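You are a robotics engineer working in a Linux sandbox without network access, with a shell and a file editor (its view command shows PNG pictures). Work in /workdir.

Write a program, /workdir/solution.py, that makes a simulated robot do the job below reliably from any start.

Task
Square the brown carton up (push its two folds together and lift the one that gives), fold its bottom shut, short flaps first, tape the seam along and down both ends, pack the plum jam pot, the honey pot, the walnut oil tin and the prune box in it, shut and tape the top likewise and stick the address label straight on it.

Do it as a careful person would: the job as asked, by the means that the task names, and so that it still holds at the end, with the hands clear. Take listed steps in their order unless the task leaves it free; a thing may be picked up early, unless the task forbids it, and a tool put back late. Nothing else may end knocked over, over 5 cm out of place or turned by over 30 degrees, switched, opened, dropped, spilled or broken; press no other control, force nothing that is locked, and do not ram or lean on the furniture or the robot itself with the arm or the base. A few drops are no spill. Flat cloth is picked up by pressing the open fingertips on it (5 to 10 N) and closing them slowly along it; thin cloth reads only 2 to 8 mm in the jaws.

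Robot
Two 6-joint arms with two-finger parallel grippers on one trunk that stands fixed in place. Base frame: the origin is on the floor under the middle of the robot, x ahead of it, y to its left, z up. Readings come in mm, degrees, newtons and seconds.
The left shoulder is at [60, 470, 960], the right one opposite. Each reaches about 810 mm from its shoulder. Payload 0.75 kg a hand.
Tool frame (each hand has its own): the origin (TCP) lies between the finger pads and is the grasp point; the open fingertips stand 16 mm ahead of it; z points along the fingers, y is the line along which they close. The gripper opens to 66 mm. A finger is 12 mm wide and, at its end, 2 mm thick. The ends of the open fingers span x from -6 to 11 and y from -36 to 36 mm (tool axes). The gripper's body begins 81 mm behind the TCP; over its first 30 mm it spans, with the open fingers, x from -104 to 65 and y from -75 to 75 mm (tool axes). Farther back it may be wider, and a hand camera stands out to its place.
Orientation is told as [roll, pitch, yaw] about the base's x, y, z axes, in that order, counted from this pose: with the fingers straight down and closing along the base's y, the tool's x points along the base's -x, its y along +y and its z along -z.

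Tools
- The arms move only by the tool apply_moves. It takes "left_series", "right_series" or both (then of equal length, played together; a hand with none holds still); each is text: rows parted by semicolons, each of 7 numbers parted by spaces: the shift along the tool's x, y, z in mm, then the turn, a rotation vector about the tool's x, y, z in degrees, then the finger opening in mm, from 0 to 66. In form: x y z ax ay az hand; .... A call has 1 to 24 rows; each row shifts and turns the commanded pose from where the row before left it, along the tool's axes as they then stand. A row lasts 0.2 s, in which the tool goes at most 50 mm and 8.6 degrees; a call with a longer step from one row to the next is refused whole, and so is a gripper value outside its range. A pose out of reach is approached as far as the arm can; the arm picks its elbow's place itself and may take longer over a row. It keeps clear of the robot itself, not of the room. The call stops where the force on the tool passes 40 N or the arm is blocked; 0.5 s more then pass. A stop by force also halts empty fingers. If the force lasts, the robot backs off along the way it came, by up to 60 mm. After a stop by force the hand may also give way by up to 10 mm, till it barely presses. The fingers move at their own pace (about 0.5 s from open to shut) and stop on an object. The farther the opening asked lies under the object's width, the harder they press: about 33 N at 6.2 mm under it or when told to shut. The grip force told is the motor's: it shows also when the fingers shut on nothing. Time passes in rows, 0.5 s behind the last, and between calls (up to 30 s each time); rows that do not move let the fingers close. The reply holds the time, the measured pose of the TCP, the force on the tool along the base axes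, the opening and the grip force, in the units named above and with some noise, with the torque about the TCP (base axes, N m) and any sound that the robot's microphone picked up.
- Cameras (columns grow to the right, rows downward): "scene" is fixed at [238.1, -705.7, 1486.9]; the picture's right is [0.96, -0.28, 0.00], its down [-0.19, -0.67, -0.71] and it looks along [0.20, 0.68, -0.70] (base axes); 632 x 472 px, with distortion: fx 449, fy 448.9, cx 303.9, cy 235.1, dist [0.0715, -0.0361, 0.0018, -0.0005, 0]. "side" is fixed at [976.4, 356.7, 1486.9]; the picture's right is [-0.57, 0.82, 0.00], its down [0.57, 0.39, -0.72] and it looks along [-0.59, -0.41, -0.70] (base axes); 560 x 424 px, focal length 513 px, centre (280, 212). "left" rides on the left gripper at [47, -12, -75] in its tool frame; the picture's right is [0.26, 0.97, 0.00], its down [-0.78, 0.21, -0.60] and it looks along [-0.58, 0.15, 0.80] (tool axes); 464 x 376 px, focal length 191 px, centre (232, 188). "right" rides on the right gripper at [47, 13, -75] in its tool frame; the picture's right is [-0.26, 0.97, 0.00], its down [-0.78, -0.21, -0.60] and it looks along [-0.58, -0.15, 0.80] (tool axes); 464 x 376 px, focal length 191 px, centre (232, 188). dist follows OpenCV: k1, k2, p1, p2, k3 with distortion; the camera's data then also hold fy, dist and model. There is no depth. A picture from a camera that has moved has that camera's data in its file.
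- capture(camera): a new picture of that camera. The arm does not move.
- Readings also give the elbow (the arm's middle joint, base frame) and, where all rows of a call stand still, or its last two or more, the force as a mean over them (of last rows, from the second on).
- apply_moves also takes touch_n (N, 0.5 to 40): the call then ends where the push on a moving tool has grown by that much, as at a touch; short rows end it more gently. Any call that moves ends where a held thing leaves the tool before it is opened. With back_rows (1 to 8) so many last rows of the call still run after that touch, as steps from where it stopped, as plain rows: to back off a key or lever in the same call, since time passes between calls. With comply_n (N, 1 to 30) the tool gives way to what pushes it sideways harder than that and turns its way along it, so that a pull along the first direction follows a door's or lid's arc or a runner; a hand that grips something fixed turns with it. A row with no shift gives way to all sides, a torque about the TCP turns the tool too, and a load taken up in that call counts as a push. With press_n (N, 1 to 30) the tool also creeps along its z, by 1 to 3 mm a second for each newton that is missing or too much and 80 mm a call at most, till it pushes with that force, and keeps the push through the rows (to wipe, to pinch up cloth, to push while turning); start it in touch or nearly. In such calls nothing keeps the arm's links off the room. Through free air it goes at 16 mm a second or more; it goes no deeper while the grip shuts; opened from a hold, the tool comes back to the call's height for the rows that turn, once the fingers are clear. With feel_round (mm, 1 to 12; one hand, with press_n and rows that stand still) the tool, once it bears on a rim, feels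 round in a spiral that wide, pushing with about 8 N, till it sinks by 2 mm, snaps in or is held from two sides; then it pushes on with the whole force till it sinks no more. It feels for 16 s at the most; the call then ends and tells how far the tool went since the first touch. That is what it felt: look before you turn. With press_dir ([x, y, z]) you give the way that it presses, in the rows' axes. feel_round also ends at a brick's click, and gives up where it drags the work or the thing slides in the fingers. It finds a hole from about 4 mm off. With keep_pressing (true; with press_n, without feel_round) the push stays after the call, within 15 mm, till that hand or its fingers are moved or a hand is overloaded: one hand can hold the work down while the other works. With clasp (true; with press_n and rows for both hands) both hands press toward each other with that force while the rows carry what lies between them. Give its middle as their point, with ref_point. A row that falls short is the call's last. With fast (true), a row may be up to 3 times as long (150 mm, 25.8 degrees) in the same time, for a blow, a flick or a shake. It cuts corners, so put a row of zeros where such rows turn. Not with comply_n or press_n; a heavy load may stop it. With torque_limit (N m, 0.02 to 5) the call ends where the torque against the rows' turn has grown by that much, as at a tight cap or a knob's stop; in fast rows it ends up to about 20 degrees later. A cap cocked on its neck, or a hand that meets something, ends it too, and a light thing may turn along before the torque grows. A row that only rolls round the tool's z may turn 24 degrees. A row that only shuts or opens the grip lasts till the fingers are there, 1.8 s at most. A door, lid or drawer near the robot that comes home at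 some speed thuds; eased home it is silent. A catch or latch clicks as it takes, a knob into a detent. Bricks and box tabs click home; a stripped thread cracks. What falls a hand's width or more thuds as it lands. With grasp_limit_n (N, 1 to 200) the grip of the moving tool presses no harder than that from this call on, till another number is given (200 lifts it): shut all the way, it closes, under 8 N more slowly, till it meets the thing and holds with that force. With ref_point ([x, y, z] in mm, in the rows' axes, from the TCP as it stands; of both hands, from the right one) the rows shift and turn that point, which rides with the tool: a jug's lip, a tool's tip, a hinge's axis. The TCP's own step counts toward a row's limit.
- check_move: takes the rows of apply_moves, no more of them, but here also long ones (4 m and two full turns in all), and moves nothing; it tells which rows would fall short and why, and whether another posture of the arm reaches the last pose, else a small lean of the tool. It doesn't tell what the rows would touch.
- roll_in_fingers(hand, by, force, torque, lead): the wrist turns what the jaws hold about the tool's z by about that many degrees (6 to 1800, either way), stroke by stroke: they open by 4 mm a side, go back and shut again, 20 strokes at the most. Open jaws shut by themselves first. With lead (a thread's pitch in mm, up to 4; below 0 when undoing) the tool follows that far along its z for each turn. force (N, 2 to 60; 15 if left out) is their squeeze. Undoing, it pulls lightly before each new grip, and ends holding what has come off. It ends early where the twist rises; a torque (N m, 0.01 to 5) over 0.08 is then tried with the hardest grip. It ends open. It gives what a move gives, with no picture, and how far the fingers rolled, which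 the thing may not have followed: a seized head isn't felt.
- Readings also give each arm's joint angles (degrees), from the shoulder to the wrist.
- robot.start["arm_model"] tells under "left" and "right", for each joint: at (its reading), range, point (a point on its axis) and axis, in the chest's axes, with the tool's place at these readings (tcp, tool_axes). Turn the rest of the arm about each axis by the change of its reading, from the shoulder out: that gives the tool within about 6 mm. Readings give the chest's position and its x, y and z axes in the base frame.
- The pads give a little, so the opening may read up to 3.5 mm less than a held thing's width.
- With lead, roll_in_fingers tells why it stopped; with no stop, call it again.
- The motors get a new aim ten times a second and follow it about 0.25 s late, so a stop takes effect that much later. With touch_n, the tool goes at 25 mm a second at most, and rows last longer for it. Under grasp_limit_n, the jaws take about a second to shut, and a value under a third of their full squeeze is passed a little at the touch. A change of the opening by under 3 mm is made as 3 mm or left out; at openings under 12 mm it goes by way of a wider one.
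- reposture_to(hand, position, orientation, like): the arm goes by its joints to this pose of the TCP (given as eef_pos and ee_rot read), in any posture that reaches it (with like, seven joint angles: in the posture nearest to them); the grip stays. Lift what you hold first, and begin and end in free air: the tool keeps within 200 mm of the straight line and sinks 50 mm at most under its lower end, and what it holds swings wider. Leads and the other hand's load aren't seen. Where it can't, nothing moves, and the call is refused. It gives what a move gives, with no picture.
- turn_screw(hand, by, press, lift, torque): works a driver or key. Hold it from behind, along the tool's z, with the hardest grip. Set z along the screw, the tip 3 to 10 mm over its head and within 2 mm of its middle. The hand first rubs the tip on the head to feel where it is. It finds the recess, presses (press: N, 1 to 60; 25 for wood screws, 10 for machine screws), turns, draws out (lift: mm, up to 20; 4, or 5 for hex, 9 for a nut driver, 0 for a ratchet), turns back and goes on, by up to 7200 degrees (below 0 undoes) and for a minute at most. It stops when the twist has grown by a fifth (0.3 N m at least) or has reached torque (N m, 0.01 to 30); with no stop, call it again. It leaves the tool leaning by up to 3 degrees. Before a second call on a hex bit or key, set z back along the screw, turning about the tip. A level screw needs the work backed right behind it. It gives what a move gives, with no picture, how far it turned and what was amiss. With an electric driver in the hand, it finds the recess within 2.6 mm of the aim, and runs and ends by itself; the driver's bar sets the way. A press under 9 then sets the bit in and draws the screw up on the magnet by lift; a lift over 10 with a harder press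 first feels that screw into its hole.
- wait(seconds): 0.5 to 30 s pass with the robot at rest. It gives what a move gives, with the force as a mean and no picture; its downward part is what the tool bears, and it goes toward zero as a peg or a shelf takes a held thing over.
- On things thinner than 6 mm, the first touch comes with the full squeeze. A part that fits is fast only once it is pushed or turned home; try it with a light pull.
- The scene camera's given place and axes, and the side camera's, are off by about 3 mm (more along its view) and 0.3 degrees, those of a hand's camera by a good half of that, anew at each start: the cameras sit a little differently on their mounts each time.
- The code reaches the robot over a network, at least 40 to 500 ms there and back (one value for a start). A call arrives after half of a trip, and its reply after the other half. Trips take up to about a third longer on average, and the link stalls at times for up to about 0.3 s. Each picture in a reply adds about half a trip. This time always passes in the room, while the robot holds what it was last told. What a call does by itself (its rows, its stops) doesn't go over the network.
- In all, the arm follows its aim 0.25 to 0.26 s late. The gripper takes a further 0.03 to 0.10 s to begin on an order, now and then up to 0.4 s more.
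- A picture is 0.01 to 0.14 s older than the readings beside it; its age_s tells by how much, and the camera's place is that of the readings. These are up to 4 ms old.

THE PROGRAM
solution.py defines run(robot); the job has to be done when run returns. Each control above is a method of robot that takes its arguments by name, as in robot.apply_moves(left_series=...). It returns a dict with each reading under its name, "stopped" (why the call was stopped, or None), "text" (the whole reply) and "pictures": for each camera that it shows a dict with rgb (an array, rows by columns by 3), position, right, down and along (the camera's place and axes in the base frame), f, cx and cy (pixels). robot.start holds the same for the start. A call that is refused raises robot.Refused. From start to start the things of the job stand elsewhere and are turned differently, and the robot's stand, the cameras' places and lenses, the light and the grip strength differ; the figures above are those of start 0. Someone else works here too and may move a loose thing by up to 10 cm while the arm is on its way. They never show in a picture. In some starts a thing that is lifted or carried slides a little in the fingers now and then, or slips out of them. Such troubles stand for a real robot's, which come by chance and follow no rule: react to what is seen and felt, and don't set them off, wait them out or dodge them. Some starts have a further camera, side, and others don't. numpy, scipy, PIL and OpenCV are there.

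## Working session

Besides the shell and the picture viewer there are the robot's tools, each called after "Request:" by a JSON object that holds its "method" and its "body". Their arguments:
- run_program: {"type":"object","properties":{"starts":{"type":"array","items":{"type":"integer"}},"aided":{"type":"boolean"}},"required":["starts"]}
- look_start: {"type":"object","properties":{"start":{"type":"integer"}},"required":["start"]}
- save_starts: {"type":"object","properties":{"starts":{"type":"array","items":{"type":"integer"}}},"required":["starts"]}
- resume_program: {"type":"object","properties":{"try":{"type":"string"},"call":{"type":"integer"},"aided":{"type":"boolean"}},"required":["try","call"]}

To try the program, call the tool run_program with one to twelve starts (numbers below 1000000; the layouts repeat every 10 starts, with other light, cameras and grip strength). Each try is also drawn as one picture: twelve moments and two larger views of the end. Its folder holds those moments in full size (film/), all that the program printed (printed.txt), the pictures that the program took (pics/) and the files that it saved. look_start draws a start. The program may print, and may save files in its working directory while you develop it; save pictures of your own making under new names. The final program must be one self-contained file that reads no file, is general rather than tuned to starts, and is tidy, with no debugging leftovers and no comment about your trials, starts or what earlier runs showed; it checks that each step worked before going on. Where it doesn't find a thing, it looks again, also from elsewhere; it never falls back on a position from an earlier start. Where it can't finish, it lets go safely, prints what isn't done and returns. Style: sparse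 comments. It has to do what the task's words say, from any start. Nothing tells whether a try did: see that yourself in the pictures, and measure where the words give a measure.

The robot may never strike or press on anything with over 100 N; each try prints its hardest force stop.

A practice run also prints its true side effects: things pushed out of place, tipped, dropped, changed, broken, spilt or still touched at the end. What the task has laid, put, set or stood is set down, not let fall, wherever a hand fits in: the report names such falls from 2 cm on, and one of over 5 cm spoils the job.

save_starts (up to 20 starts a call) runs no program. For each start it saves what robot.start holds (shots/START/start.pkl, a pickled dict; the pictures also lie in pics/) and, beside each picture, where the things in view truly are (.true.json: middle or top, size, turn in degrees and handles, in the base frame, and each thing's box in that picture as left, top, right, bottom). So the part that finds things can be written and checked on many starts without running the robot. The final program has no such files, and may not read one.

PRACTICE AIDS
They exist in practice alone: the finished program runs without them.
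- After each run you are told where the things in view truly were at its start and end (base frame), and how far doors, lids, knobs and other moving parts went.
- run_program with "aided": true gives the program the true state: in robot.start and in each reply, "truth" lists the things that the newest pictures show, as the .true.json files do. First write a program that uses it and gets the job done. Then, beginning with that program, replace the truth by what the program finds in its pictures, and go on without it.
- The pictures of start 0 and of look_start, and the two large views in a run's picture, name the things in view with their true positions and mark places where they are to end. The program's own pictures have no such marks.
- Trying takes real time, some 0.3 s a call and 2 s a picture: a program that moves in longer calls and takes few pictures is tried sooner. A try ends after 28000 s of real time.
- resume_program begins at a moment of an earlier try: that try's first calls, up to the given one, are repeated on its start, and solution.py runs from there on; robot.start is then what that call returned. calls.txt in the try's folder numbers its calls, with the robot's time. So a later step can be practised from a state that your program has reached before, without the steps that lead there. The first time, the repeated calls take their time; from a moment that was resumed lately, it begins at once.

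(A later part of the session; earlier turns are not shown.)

```bash
cd /workdir && ls && wc -l src/*.py dev/*.py
```

```text
dev
old
pics
runs
shots
solution.py
src
start0
tmp
  130 src/a_geometry.py
  285 src/b_arm.py
  124 src/c_camera.py
   58 src/d_carton.py
  101 src/e_travel.py
  163 src/g_square.py
  120 src/h_shut.py
   71 src/i_tape.py
   69 src/j_pack.py
   43 dev/ba.py
   41 dev/ba2.py
   29 dev/ba3.py
  199 dev/base.py
   12 dev/crops.py
   46 dev/dry.py
  205 dev/load.py
   21 dev/mont.py
    6 dev/sub.py
 1723 total
```

```bash
cd /workdir && cat src/a_geometry.py src/b_arm.py
```

```text
import itertools

import cv2
import numpy as np
from scipy import ndimage, sparse
from scipy.optimize import least_squares
from scipy.sparse.csgraph import dijkstra
from scipy.spatial.distance import cdist
from scipy.spatial.transform import Rotation

X, Y, Z = np.eye(3)
DOWN = np.diag([-1.0, 1.0, -1.0])


class Failure(Exception):
    """A step cannot be done."""


def require(condition, complaint):
    if not condition:
        raise Failure(complaint)


def vec(*values):
    return np.array(values, float)


def unit(v):
    return np.asarray(v, float) / np.linalg.norm(v, axis=-1, keepdims=True)


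def norm(v):
    return np.linalg.norm(v, axis=-1)


def sind(angle):
    return np.sin(np.radians(angle))


def cosd(angle):
    return np.cos(np.radians(angle))


def atand(y, x):
    return np.degrees(np.arctan2(y, x))


def wrap(angle, period=360.0):
    return (angle + period / 2) % period - period / 2


def rot_x(angle):
    c, s = cosd(angle), sind(angle)
    return np.array([[1, 0, 0], [0, c, -s], [0, s, c]])


def rot_y(angle):
    c, s = cosd(angle), sind(angle)
    return np.array([[c, 0, s], [0, 1, 0], [-s, 0, c]])


def rot_z(angle):
    c, s = cosd(angle), sind(angle)
    return np.array([[c, -s, 0], [s, c, 0], [0, 0, 1]])


def from_rotvec(degrees):
    return cv2.Rodrigues(np.radians(np.asarray(degrees, float)))[0]


def to_rotvec(matrix):
    return np.degrees(Rotation.from_matrix(matrix).as_rotvec())


def heading(azimuth, elevation=0.0):
    return vec(cosd(azimuth) * cosd(elevation), sind(azimuth) * cosd(elevation), sind(elevation))


def axes(z, x=None, y=None):
    """Rotation with the given z axis and its x (or y) axis as near as possible to the one given."""
    z = unit(z)
    y = unit(np.cross(z, x)) if y is None else unit(y - z * np.dot(y, z))
    return np.column_stack([np.cross(y, z), y, z])


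class Pose:
    def __init__(self, p=(0, 0, 0), R=np.eye(3)):
        self.p, self.R = np.array(p, float), np.array(R, float)

    def __matmul__(self, other):
        if isinstance(other, Pose):
            return Pose(self.p + self.R @ other.p, self.R @ other.R)
        return np.asarray(other, float) @ self.R.T + self.p

    def __add__(self, shift):
        return Pose(self.p + shift, self.R)

    def __sub__(self, shift):
        return Pose(self.p - shift, self.R)

    @property
    def inv(self):
        return Pose(-self.R.T @ self.p, self.R.T)

    @property
    def yaw(self):
        return atand(self.R[1, 0], self.R[0, 0])

    def ahead(self, distance):
        return self + distance * self.R[:, 2]

    def turned(self, rotvec, about):
        R = from_rotvec(rotvec)
        return Pose(about + R @ (self.p - about), R @ self.R)

    def toward(self, other, share):
        turn = to_rotvec(self.R.T @ other.R)
        return Pose(self.p + share * (other.p - self.p), self.R @ from_rotvec(share * turn))

    def gap(self, other):
        return norm(other.p - self.p), norm(to_rotvec(self.R.T @ other.R))

    @staticmethod
    def small(six):
        return Pose(six[:3], from_rotvec(six[3:]))

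    @staticmethod
    def placing(local, point, R):
        """The pose with rotation R that brings its point `local` to `point`."""
        return Pose(point - R @ np.asarray(local, float), R)
JOINTS = [0, 1, 3, 4, 5, 6]
TIP = vec(2.5, 0, 16)
OPEN = 66.0
STIFFNESS = vec(1.1, 4.6, 4.3, 0.8, 1.5, 0.15)  # N m per degree


def block(*spans, step=20):
    """Points spread through a box."""
    ticks = [np.linspace(low, high, int(np.ceil(abs(high - low) / step)) + 1) for low, high in spans]
    return np.stack(np.meshgrid(*ticks, indexing='ij'), -1).reshape(-1, 3)


PALM = np.vstack([block((-25, 25), (-75, 75), (-105, -80), step=26), block((-40, 22), (-22, 22), (-200, -100), step=33),
                  block((-106, -55), (-30, 30), (-140, -95), step=30), block((38, 64), (-24, 24), (-96, -70), step=26)])
FINGER = np.vstack([block((-5 - 25 * k, 9 + 21 * k), (5 * k, 2 + 24 * k), (z, z), step=30)
                    for z in np.arange(16, -66, -10) for k in [min(1, (16 - z) / 60)]])


def dense(poses, speed=20.0, turn=6.0):
    """The poses with more between them."""
    filled = [poses[0]]
    for start, goal in zip(poses, poses[1:]):
        steps = int((np.array(start.gap(goal)) / (speed, turn)).max()) + 1
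        filled += [start.toward(goal, k / steps) for k in range(1, steps + 1)]
    return filled


def hand_points(grip):
    finger = FINGER + Y * grip / 2
    return np.vstack([PALM, finger, finger * vec(1, -1, 1)])


class Arm:
    """Kinematics and state of one arm. Poses are true ones unless they are called nominal."""

    def __init__(self, name, model, chest):
        self.name = name
        points, joint_axes = np.array(model['point'])[JOINTS], np.array(model['axis'])[JOINTS]
        self.range = np.array(model['range'])[JOINTS]
        self.sign = np.sign(joint_axes[0, 2])
        self.shoulder = points[1] + chest
        at = np.array(model['at'])[JOINTS]
        self.upper = (rot_z(self.sign * at[0]) @ rot_y(at[1])).T @ (points[2] - points[1]) * vec(1, 0, 1)
        self.fore = norm(points[4] - points[2])
        self.hand = norm(model['tcp'] - points[4])
        self.offsets, self.base, self.mount = np.zeros(6), Pose(), Pose()
        self.grip, self.push, self.push_at, self.load = OPEN, np.zeros(3), TIP, np.zeros((0, 3))

    def links(self, q):
        """Nominal elbow, wrist and tool pose."""
        swing = rot_z(self.sign * q[0])
        forearm = swing @ rot_y(q[1] + q[2])
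        elbow = self.shoulder + swing @ rot_y(q[1]) @ self.upper
        wrist = elbow + self.fore * forearm[:, 2]
        R = forearm @ rot_z(self.sign * q[3]) @ rot_y(q[4]) @ rot_z(self.sign * q[5])
        return elbow, wrist, Pose(wrist + self.hand * R[:, 2], R)

    def nominal(self, q):
        return self.links(q)[2]

    def pose_at(self, q):
        return self.base @ self.nominal(q + self.offsets)

    def shell(self, q, grip):
        """Balls that stand for the hand and the arm's links: centres and radii."""
        elbow, wrist, tool = self.links(q + self.offsets)
        hand = tool @ np.vstack([hand_points(grip), self.load])
        links = np.vstack([np.linspace(self.shoulder, elbow, 8), np.linspace(elbow, wrist, 10)])
        return self.base @ np.vstack([hand, links]), np.r_[np.zeros(len(hand)), np.full(len(links), 40.0)]

    def nominal_solutions(self, pose):
        w = pose.p - self.hand * pose.R[:, 2] - self.shoulder
        upper, reach = norm(self.upper), norm(w)
        cosine = (reach ** 2 - upper ** 2 - self.fore ** 2) / (2 * upper * self.fore)
        if abs(cosine) > 1:
            return []
        bend, crook = np.degrees(np.arccos(cosine)), atand(self.upper[0], self.upper[2])
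        swing = atand(w[1], w[0])
        q1 = atand(norm(w[:2]), w[2]) - atand(self.fore * sind(bend), upper + self.fore * cosine) - crook
        M = (rot_z(swing) @ rot_y(q1 + bend + crook)).T @ pose.R
        a, b, c = atand(M[1, 2], M[0, 2]), atand(norm(M[:2, 2]), M[2, 2]), atand(M[2, 1], -M[2, 0])
        s = self.sign
        return [vec(s * swing, q1, bend + crook, s * wrap(a + flip), -b if flip else b, s * wrap(c + flip))
                for flip in (0, 180)]

    def margin(self, q):
        """Degrees to the nearest joint limit or to the stretched elbow."""
        return min((q - self.range[:, 0]).min(), (self.range[:, 1] - q).min(), q[2] - 15)

    def solutions(self, pose):
        found = [wrap(q - self.offsets) for q in self.nominal_solutions(self.base.inv @ pose)]
        return [q for q in found if self.margin(q) > 1]

    def joints_for(self, pose, near):
        return min(self.solutions(pose), key=lambda q: norm(q - near), default=None)

    def track(self, poses, q):
        """Joints along closely spaced poses, or None where the arm cannot follow them."""
        path = []
        for pose in poses:
            following = self.joints_for(pose, q)
            if following is None or np.abs(following - q).max() > 50:
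                return None
            q = following
            path.append(q)
        return path

    def can_follow(self, route):
        poses = dense(route)
        return any(self.track(poses, q) for q in self.solutions(poses[0]))

    def read(self, reply):
        get = lambda key: reply[f'{self.name}_{key}']
        R = Rotation.from_euler('xyz', get('ee_rot'), degrees=True).as_matrix() @ DOWN
        self.reading = Pose(get('eef_pos'), R)
        self.q = np.array(get('joint angles'))[JOINTS]
        self.pose = self.pose_at(self.q)
        self.force = np.array(reply.get(f'{self.name}_mean force', get('contact_force')))
        self.width = get('grip_width')

    def forget_aim(self):
        self.aim_q, self.sent = self.q.copy(), self.reading
        self.push, self.lag, self.slip = np.zeros(3), np.zeros(3), np.zeros(6)

    @property
    def aim(self):
        return self.pose_at(self.aim_q)

    def strain(self, q, push):
        """How far the soft joints must be aimed beyond q for the hand to push with this force."""
        if not push.any():
            return 0
        point = self.pose_at(q) @ self.push_at
        return vec(*[(self.pose_at(q + 0.1 * step) @ self.push_at - point) @ push for step in np.eye(6)]) / 1.745 / STIFFNESS

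    def sag(self, q):
        """How far weight and friction leave the joints from their aim."""
        elbow, wrist, tool = self.links(q)
        outward = heading(self.sign * q[0])
        load = (0.55 * (elbow - self.shoulder) + 0.35 * (wrist - elbow) + 0.3 * (tool.p - wrist)) @ outward / 300
        friction = vec(0, 0.2 + 0.85 * abs(load), 0.42, 0.2, 0.2, 0.15)
        return vec(0, 1.7 * load - 0.45, 0.25, 0, 0, 0) - friction * self.slip

    def commands(self, steps):
        """Nominal poses and grips to command for these steps, after the present one."""
        commands, self.lag = [(self.sent, self.grip)], np.zeros(3)
        for q, self.grip, self.push in steps:
            self.slip = np.clip(self.slip + np.clip((q - self.aim_q) / 0.15, -1, 1), -1, 1)
            self.aim_q = q
            commands.append((self.nominal(q + self.strain(q, self.push) - self.sag(q)), self.grip))
        return commands

    def row(self, pose, grip):
        step = self.sent.inv @ pose
        six = np.round(np.r_[step.p, to_rotvec(step.R)], 3)
        self.sent = self.sent @ Pose.small(six)
        return ' '.join(f'{value:.3f}' for value in (*six, grip))


class Body:
    """Both arms, with the motions that the job is made of."""

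    def __init__(self, robot):
        self.robot = robot
        start = robot.start
        chest = np.round(start['chest position'])
        self.arms = [Arm(name, start['arm_model'][name], chest) for name in ('left', 'right')]
        self.left, self.right = self.arms
        for arm in self.arms:
            arm.read(start)
            arm.forget_aim()

    def call(self, control, **arguments):
        try:
            reply = getattr(self.robot, control)(**arguments)
        except self.robot.Refused as refusal:
            raise Failure(f'{control} was refused: {refusal}')
        if 'left_eef_pos' in reply:
            for arm in self.arms:
                arm.read(reply)
        return reply

    def play(self, paths, **options):
        """Runs paths {arm: [(joints, grip, push), ...]} of equal length. Returns False if something is in the way.

        Friction in a stretched arm can pass for a force, so a stopped path is taken up again while it makes headway."""
        held = {arm: [(arm.aim_q, arm.grip, arm.push)] for arm in self.arms if arm not in paths}
        for attempt in range(5):
            if self.send(paths, **options):
                return True
            if held:
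                self.send(held)
            done = min(np.argmin([norm(q - arm.q) for q, _, _ in path]) for arm, path in paths.items())
            if attempt and not done:
                break
            paths = {arm: path[done:] for arm, path in paths.items()}
        return False

    def send(self, paths, **options):
        commands = {arm: arm.commands(path) for arm, path in paths.items()}
        rows = {arm: [] for arm in paths}
        for legs in zip(*[zip(own, own[1:]) for own in commands.values()]):
            parts = int((np.array([start.gap(goal) for (start, _), (goal, _) in legs]) / (48, 8.3)).max()) + 1
            for arm, ((start, _), (goal, grip)) in zip(paths, legs):
                rows[arm] += [arm.row(start.toward(goal, k / parts), grip) for k in range(1, parts + 1)]
        for first in range(0, max(map(len, rows.values())), 24):
            series = {f'{arm.name}_series': '; '.join(own[first:first + 24]) for arm, own in rows.items()}
            reply = self.call('apply_moves', **series, **options)
            if reply['stopped'] or 'out of reach' in reply['text']:
                for arm in self.arms:
                    arm.forget_aim()
                return False
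        return True

    def follow(self, routes, speed=30.0, turn=6.0, rest=0, **options):
        """Straight moves of all arms in step through waypoints: poses, (pose, grip) or (pose, grip, push)."""
        routes = {arm: route if isinstance(route, list) else [route] for arm, route in routes.items()}
        paths = {arm: [(arm.aim_q, arm.grip, arm.push)] for arm in routes}
        for waypoints in zip(*routes.values()):
            legs, steps = {}, 1
            for arm, waypoint in zip(routes, waypoints):
                q, *held = paths[arm][-1]
                goal, *given = waypoint if isinstance(waypoint, tuple) else (waypoint,)
                grip, push = given + held[len(given):]
                legs[arm] = arm.pose_at(q), goal, grip, push
                distance, angle = arm.pose_at(q).gap(goal)
                steps = max(steps, int(np.ceil(max(distance / speed, angle / turn, norm(push - held[1]) / 2.5) - 1e-3)))
            shares = np.arange(1, steps + 1) / steps
            for arm, (start, goal, grip, push) in legs.items():
                q, _, pushed = paths[arm][-1]
                path = arm.track([start.toward(goal, share) for share in shares], q)
                if path is None:
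                    raise Failure(f'the {arm.name} hand cannot reach {np.round(goal.p)}')
                paths[arm] += [(q, grip, pushed + share * (push - pushed)) for q, share in zip(path, shares)]
        return self.play({arm: path[1:] + path[-1:] * rest for arm, path in paths.items()}, **options)

    def move(self, arm, route, **options):
        return self.follow({arm: route}, **options)

    def set_grip(self, arm, width, **options):
        return self.play({arm: [(arm.aim_q, width, arm.push)]}, **options)

    def press(self, pushes, **options):
        return self.follow({arm: (arm.aim, arm.grip, vec(*push)) for arm, push in pushes.items()}, **options)

    def lead(self, routes, limit=14.0, speed=8.0, free=None, **options):
        """Follows waypoints one call each, aiming ahead by as much as the hands have lagged, except along `free`."""
        routes = {arm: route if isinstance(route, list) else [route] for arm, route in routes.items()}
        for waypoints in zip(*routes.values()):
            goals = {arm: each if isinstance(each, tuple) else (each,) for arm, each in zip(routes, waypoints)}
            lags = {arm: arm.lag for arm in routes}
            if not self.follow({arm: (goal + arm.lag, *rest) for arm, (goal, *rest) in goals.items()}, speed=speed, **options):
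                return False
            for arm, (goal, *_) in goals.items():
                error = goal.p - arm.pose.p
                lag = lags[arm] + 0.7 * (error if free is None else error - free * (error @ free))
                arm.lag = lag * min(1, limit / max(norm(lag), 1e-6))
        return True

    def settle(self, goals, tolerance=1.5, tries=4, **options):
        """Goes to the goals and takes up what the soft joints leave."""
        for _ in range(tries):
            if not self.lead(goals, rest=1, **options):
                return False
            if all(norm(goal.p - arm.pose.p) < tolerance for arm, goal in goals.items()):
                break
        return True

    def swing(self, goals):
        """Moves by the joints to {arm: q}."""
        for arm, q in goals.items():
            if q[4] * arm.aim_q[4] < 0:
                self.reposture(arm, q)
        steps = int(max(np.abs((q - arm.aim_q) / (4, 4, 4, 6, 6, 7)).max() for arm, q in goals.items())) + 1
        return self.play({arm: [(q, arm.grip, arm.push) for q in np.linspace(arm.aim_q, goal, steps + 1)[1:]]
                          for arm, goal in goals.items()})

    def reposture(self, arm, q):
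        goal = arm.nominal(q)
        angles = Rotation.from_matrix(goal.R @ DOWN).as_euler('xyz', degrees=True)
        reply = self.call('reposture_to', hand=arm.name, position=goal.p.tolist(), orientation=angles.tolist(),
                          like=np.insert(q, 2, 0).tolist())
        arm.aim_q, arm.sent = q, goal
        if reply['stopped']:
            arm.forget_aim()
```

```bash
cd /workdir && cat src/c_camera.py src/d_carton.py src/e_travel.py
```

```text
class View:
    """A picture with its lens and place. The place of a hand's picture follows the arm's calibration."""

    def __init__(self, picture, arm=None):
        self.rgb, self.arm = np.ascontiguousarray(picture['rgb'][:, :, :3], np.uint8), arm
        self.lens = np.array([[picture['f'], 0, picture['cx']], [0, picture.get('fy', picture['f']), picture['cy']], [0, 0, 1]])
        self.dist = np.array(picture.get('dist', np.zeros(5)), float)
        self.told = Pose(picture['position'], axes(picture['along'], x=picture['right']))
        if arm:
            self.q, self.on_tool = arm.q.copy(), arm.reading.inv @ self.told
        self.locate()

    def locate(self):
        self.pose = self.arm.pose_at(self.q) @ self.arm.mount @ self.on_tool if self.arm else self.told

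    def project(self, points):
        """Pixels of points; those behind the camera or far off its axis land outside the picture."""
        local = self.pose.inv @ points
        depth = local[..., 2]
        seen = depth > (0.3 if self.arm else 0.6) * norm(local)
        x, y = (local[..., k] / np.where(seen, depth, 1) for k in (0, 1))
        if self.dist.any():
            k1, k2, p1, p2, k3 = self.dist
            r2 = x * x + y * y
            gain = 1 + r2 * (k1 + r2 * (k2 + r2 * k3))
            x, y = x * gain + 2 * p1 * x * y + p2 * (r2 + 2 * x * x), y * gain + p1 * (r2 + 2 * y * y) + 2 * p2 * x * y
        pixels = np.stack([x, y], -1) * self.lens.diagonal()[:2] + self.lens[:2, 2]
        return np.where(seen[..., None], pixels, -1000.0)

    def sample(self, image, points):
        """Values of a picture-sized image at a two-dimensional grid of points; zero outside."""
        pixels = self.project(points).astype(np.float32)
        return cv2.remap(image, pixels[..., 0], pixels[..., 1], cv2.INTER_LINEAR)


def finger_mask(views):
    """The pixels of a hand's camera that its own open fingers leave free."""
    dark = np.percentile([view.rgb.max(2) for view in views], 80, axis=0)
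    dark = dark < 0.5 * np.percentile(dark, 80)
    return 1 - cv2.dilate(dark.astype(np.uint8), np.ones((7, 7)))


def features(view, free):
    """SIFT features of the picture as if it looked straight down: rays (camera axes), descriptors, angles."""
    focal, half = 240, 400
    down = lambda u, v: np.stack([(half - v) / focal, (half - u) / focal, -np.ones_like(u, float)], -1)
    points = view.pose.p + down(*np.meshgrid(np.arange(2 * half), np.arange(2 * half)))
    grey = (255 * (cv2.cvtColor(view.rgb, cv2.COLOR_RGB2GRAY) / 255) ** 0.7).astype(np.uint8)
    mask = cv2.erode(view.sample(free, points), np.ones((7, 7)))
    keys, words = cv2.SIFT_create(1500, contrastThreshold=0.012).detectAndCompute(view.sample(grey, points), mask)
    if len(keys) < 2:
        return np.zeros((2, 3)) + Z, np.zeros((2, 128), np.float32), np.zeros(2)
    rays = unit(down(*(np.array([key.pt for key in keys]).T - 0.25)))
    return rays @ view.pose.R, np.sqrt(words / words.sum(1, keepdims=True)), np.array([key.angle for key in keys], np.float32)


def match_views(views, found):
    """Index pairs of views and the rays of the features that they share."""
    matches = []
    for i, j in itertools.combinations(range(len(views)), 2):
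        (rays_i, words_i, angles_i), (rays_j, words_j, angles_j) = found[i], found[j]
        baseline = views[j].pose.p - views[i].pose.p
        if norm(baseline) < 30:
            continue
        likeness = words_i @ words_j.T
        likeness[np.abs(np.abs(angles_i[:, None] - angles_j) - 180) < 155] = 0
        rows, best = np.arange(len(rays_i)), likeness.argmax(1)
        top, mutual = likeness[rows, best], likeness.argmax(0)[best] == rows
        likeness[rows, best] = 0
        normals = unit(np.cross(baseline, rays_i @ views[i].pose.R.T))
        off_plane = np.abs((normals * (rays_j[best] @ views[j].pose.R.T)).sum(1))
        good = mutual & (1 - top < 0.56 * (1 - likeness.max(1))) & (off_plane < 0.25)
        if good.sum() >= 6:
            matches.append(np.c_[np.tile([i, j], (good.sum(), 1)), rays_i[good], rays_j[best[good]]])
    if not matches:
        raise Failure('the hand cameras show nothing to calibrate the arms on')
    matches = np.vstack(matches)
    return matches[:, 0].astype(int), matches[:, 1].astype(int), matches[:, 2:5], matches[:, 5:]


class Calibration:
    """Joint offsets, arm bases and camera mounts from features that the hands' pictures share."""
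    SPREAD = np.tile([1, 0.6, 0.6, 4, 4, 5, 4, 4, 4, 0.3, 0.3, 0.3, 1.5, 1.5, 1.5, 0.2, 0.2, 0.2], 2)

    def __init__(self, arms, views):
        self.arms, self.views = arms, views
        for arm in arms:
            arm.free = finger_mask([view for view in views if view.arm is arm])
        self.i, self.j, self.rays_i, self.rays_j = match_views(views, [features(view, view.arm.free) for view in views])

    def apply(self, values):
        for arm, own in zip(self.arms, values.reshape(2, 18)):
            arm.offsets, arm.mount = own[:6], Pose.small(own[12:])
            arm.base = Pose(arm.shoulder) @ Pose.small(own[6:12]) @ Pose(-arm.shoulder)
        for view in self.views:
            view.locate()
        return np.array([view.pose.p for view in self.views]), np.array([view.pose.R for view in self.views])

    def rays(self, values):
        places, turns = self.apply(values)
        a, b = np.einsum('nij,nj->ni', turns[self.i], self.rays_i), np.einsum('nij,nj->ni', turns[self.j], self.rays_j)
        return places[self.i], places[self.j] - places[self.i], a, b

    def errors(self, values):
        _, baseline, a, b = self.rays(values)
        return (baseline * np.cross(a, b)).sum(1) / np.hypot(norm(np.cross(baseline, a)), norm(np.cross(baseline, b)))

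    def solve(self):
        values = np.zeros(36)
        for scale in (0.08, 0.05, 0.03, 0.02, 0.012, 0.008, 0.005, 0.003, 0.002, 0.002, 0.002, 0.002):
            errors = self.errors(values)
            slopes = np.column_stack([(self.errors(values + 0.01 * step) - errors) / 0.01 for step in np.eye(36)])
            weights = 1 / (1 + (errors / scale) ** 2) ** 2 / max(2 * scale, 0.004) ** 2
            normal = (slopes.T * weights) @ slopes + np.diag(self.SPREAD ** -2.0)
            values = values - np.linalg.solve(normal, (slopes.T * weights) @ errors + values / self.SPREAD ** 2)
        self.values, self.good = values, np.abs(self.errors(values)) < 0.003
        self.covariance = np.linalg.inv(normal)
        return self.good.mean()

    def points(self):
        place, baseline, a, b = self.rays(self.values)
        normal = np.cross(a, b)
        depth = (np.cross(baseline, b) * normal).sum(1) / (normal * normal).sum(1)
        return (place + a * depth[:, None])[self.good & (depth > 0) & (norm(normal) > 0.15)]
TABLE = 740.0
LENGTH, WIDTH, HEIGHT, FLAP, CARD = 220.0, 150.0, 101.0, 76.0, 3.5
LONG, SHORT = ('front', 'back'), ('left', 'right')
TOP, BOTTOM = 1, -1


class Carton:
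    """The carton: z points to its top, x along the seam to its left wall, y to its back wall."""

    def __init__(self, pose, shear=90.0, folds=None):
        self.pose, self.shear = pose, shear
        self.folds = {(side, end): 0.0 for side in LONG + SHORT for end in (TOP, BOTTOM)} | (folds or {})

    def but(self, pose=None, shear=None, folds=None):
        return Carton(pose or self.pose, shear or self.shear, self.folds | (folds or {}))

    def wall(self, side):
        """Frame in the middle of a wall: y points inward."""
        slant = WIDTH / 2 * heading(180 - self.shear)
        middle, turn = {'front': (-slant, 0), 'back': (slant, 180), 'left': (LENGTH / 2 * X, 180 - self.shear),
                        'right': (-LENGTH / 2 * X, -self.shear)}[side]
        return self.pose @ Pose(middle, rot_z(turn)) @ Pose(-CARD / 2 * Y)

    def hinge(self, side, end):
        """Frame in the middle of a crease: y points inward, z along the unfolded flap."""
        return self.wall(side) @ Pose(end * (HEIGHT / 2 - CARD * (side in SHORT)) * Z, rot_y(90 - 90 * end))

    def flap(self, side, end, fold=None):
        return self.hinge(side, end) @ Pose(R=rot_x(-(self.folds[side, end] if fold is None else fold)))

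    def panels(self):
        """Frame, half width and the span along z of every wall and flap."""
        for side in LONG + SHORT:
            half = (LENGTH if side in LONG else WIDTH) / 2
            yield self.wall(side), half, -HEIGHT / 2, HEIGHT / 2
            for end in (TOP, BOTTOM):
                yield self.flap(side, end), half - 3, 0, FLAP

    def points(self, step=300):
        return np.vstack([frame @ block((-half, half), (0, 0), (low, high), step=step) for frame, half, low, high in self.panels()])

    def boxes(self):
        return [(frame @ Pose((low + high) / 2 * Z), vec(half, CARD / 2, (high - low) / 2)) for frame, half, low, high in self.panels()]

    def resting(self, gap=0.0):
        """The same carton with its lowest point that far over the table."""
        return self.but(self.pose + (TABLE + gap - self.points()[:, 2].min()) * Z)

    def grasp(self, side, end, along, radius, roll=1, lean=0.0):
        """Tool pose that takes a flap from its free edge."""
        return self.flap(side, end) @ Pose.placing(TIP, vec(along, 0, radius), rot_y(lean) @ axes(-Z, x=roll * X))


GUN = np.vstack([block((-12, 170), (0, 30), (-29, 29), step=25), block((174, 294), (23, 43), (-20, 20), step=25)]
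                + [vec(103, 60, side) + 50 * heading(angle) for angle in range(0, 360, 30) for side in (-25, 25)])
GOODS = {'plum jam pot': vec(52, 52, 62), 'honey pot': vec(52, 52, 62),
         'walnut oil tin': vec(70, 40, 60), 'prune box': vec(85, 45, 40)}
LABEL = vec(114, 76, 0)
FURNITURE = [(Pose((800, 0, TABLE - 30)), vec(510, 1000, 30)),  # the table
             (Pose((-100, 0, 813)), vec(280, 700, 30)),  # the robot's platform
             (Pose((640, -170, TABLE), rot_y(20)) @ Pose((100, 0, 200)), vec(100, 240, 220))]  # the back of the bench


def distance(points, boxes):
    """How far each point is from the nearest box."""
    return np.min([norm(np.maximum(np.abs(frame.inv @ points) - half, 0)) for frame, half in boxes], axis=0)


class Traveller(Body):
    """Finds free ways for the arms among the known things."""

    def __init__(self, robot):
        super().__init__(robot)
        self.things = {}

    def clearance(self, arm, joints):
        """Distance from the arm, at each of these postures, to the things and to the other arm."""
        other = self.right if arm is self.left else self.left
        centres, radii = other.shell(other.aim_q, other.grip)
        shells = [arm.shell(q, arm.grip) for q in joints]
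        points, own = np.array([shell[0] for shell in shells]), shells[0][1]
        gaps = np.array([(cdist(each, centres) - radii).min(1) for each in points])
        return (np.minimum(gaps, distance(points, FURNITURE + self.boxes)) - own).min(1)

    @property
    def boxes(self):
        return sum(self.things.values(), [])

    def roomy(self, arm, poses, enough, lift=0):
        """Those of the poses within easy reach that leave the hand enough room, or else the most."""
        poses = [pose for pose in poses if any(q[2] > 46 and arm.margin(q) > 4 for q in arm.solutions(pose))]
        require(poses, f'the {arm.name} hand cannot reach so far')
        points = np.vstack([hand_points(arm.grip), arm.load])
        rooms = [min(enough, distance(pose @ points + np.linspace(0 * Z, lift * Z, 5)[:, None], self.boxes).min()) for pose in poses]
        return [pose for pose, room in zip(poses, rooms) if room > max(rooms) - 1.5]

    def find_way(self, arm, goal, room):
        """Corners of a short way by the joints that keeps this much room, or less only near its ends."""
        ends, random = np.array([arm.aim_q, goal]), np.random.default_rng(0)
        tight = self.clearance(arm, ends)

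        def free(joints):
            wanted = np.minimum(room, (tight + cdist(joints[:, :3], ends[:, :3])).min(1) - 2)
            return self.clearance(arm, joints) >= wanted

        def passable(a, b):
            joints = np.linspace(a, b, int(np.abs((b - a) / (1.5, 1.5, 2, 5, 5, 10)).max()) + 2)
            return all(free(joints[k::4]).all() for k in (2, 0, 1, 3) if k < len(joints))

        if passable(*ends):
            return [goal]
        retreats = [arm.joints_for(arm.pose_at(q).ahead(-back) + up * Z, q)
                    for q in ends for back, up in ((50, 0), (0, 60), (50, 100), (120, 0), (0, 180))]
        strewn = ends[0] + random.random((150, 1)) * (goal - ends[0]) + vec(0, -20, 0, 0, 0, 0) + random.normal(size=(150, 6)) * 22
        strewn[:, 4] = np.sign(goal[4]) * np.maximum(np.abs(strewn[:, 4]), 12)
        corners = np.array([q for q in [*retreats, *strewn] if q is not None and arm.margin(q) > 3 and q[2] > 52])
        corners = np.vstack([ends, corners[free(corners)]])
        weighted = corners * (1, 1, 0.7, 0.4, 0.4, 0.2)
        costs, checked = cdist(weighted, weighted) ** 1.2 + 25, set()
        for _ in range(250):
            before = dijkstra(costs, indices=1, return_predecessors=True)[1]
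            if before[0] < 0:
                break
            way = [0]
            while way[-1] != 1:
                way.append(before[way[-1]])
            for leg in zip(way, way[1:]):
                if leg not in checked and not passable(*corners[list(leg)]):
                    costs[leg] = costs[leg[::-1]] = 0
                    break
                checked.add(leg)
            else:
                return list(corners[way[1:]])
        return None

    def travel(self, arm, *routes):
        """Goes to the start of whichever route of poses suits the arm best, and returns that route."""
        options = []
        for route in routes:
            poses = dense(route if isinstance(route, list) else [route])
            for q in arm.solutions(poses[0]):
                path = arm.track(poses, q)
                if path:
                    ease = min(20, min(map(arm.margin, path))) + min(20, min(abs(each[4]) for each in path))
                    options.append((ease - norm(q - arm.aim_q) / 60 - 3 * (q[4] * arm.aim_q[4] < 0), q, route))
        for room, (_, q, route) in itertools.product((40, 22), sorted(options, key=lambda option: -option[0])):
            way = self.find_way(arm, q, room)
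            if way:
                if not all(self.swing({arm: corner}) for corner in way if norm(corner - arm.aim_q) > 0.1):
                    raise Failure(f'the {arm.name} arm was stopped on its way')
                return route
        raise Failure(f'the {arm.name} arm finds no way to {np.round(poses[0].p)}')

    def approach(self, arm, grip, *routes):
        """Travels with the fingers set to this opening."""
        if grip < arm.grip:
            self.set_grip(arm, grip)
        arm.grip = grip
        return self.travel(arm, *routes)
```

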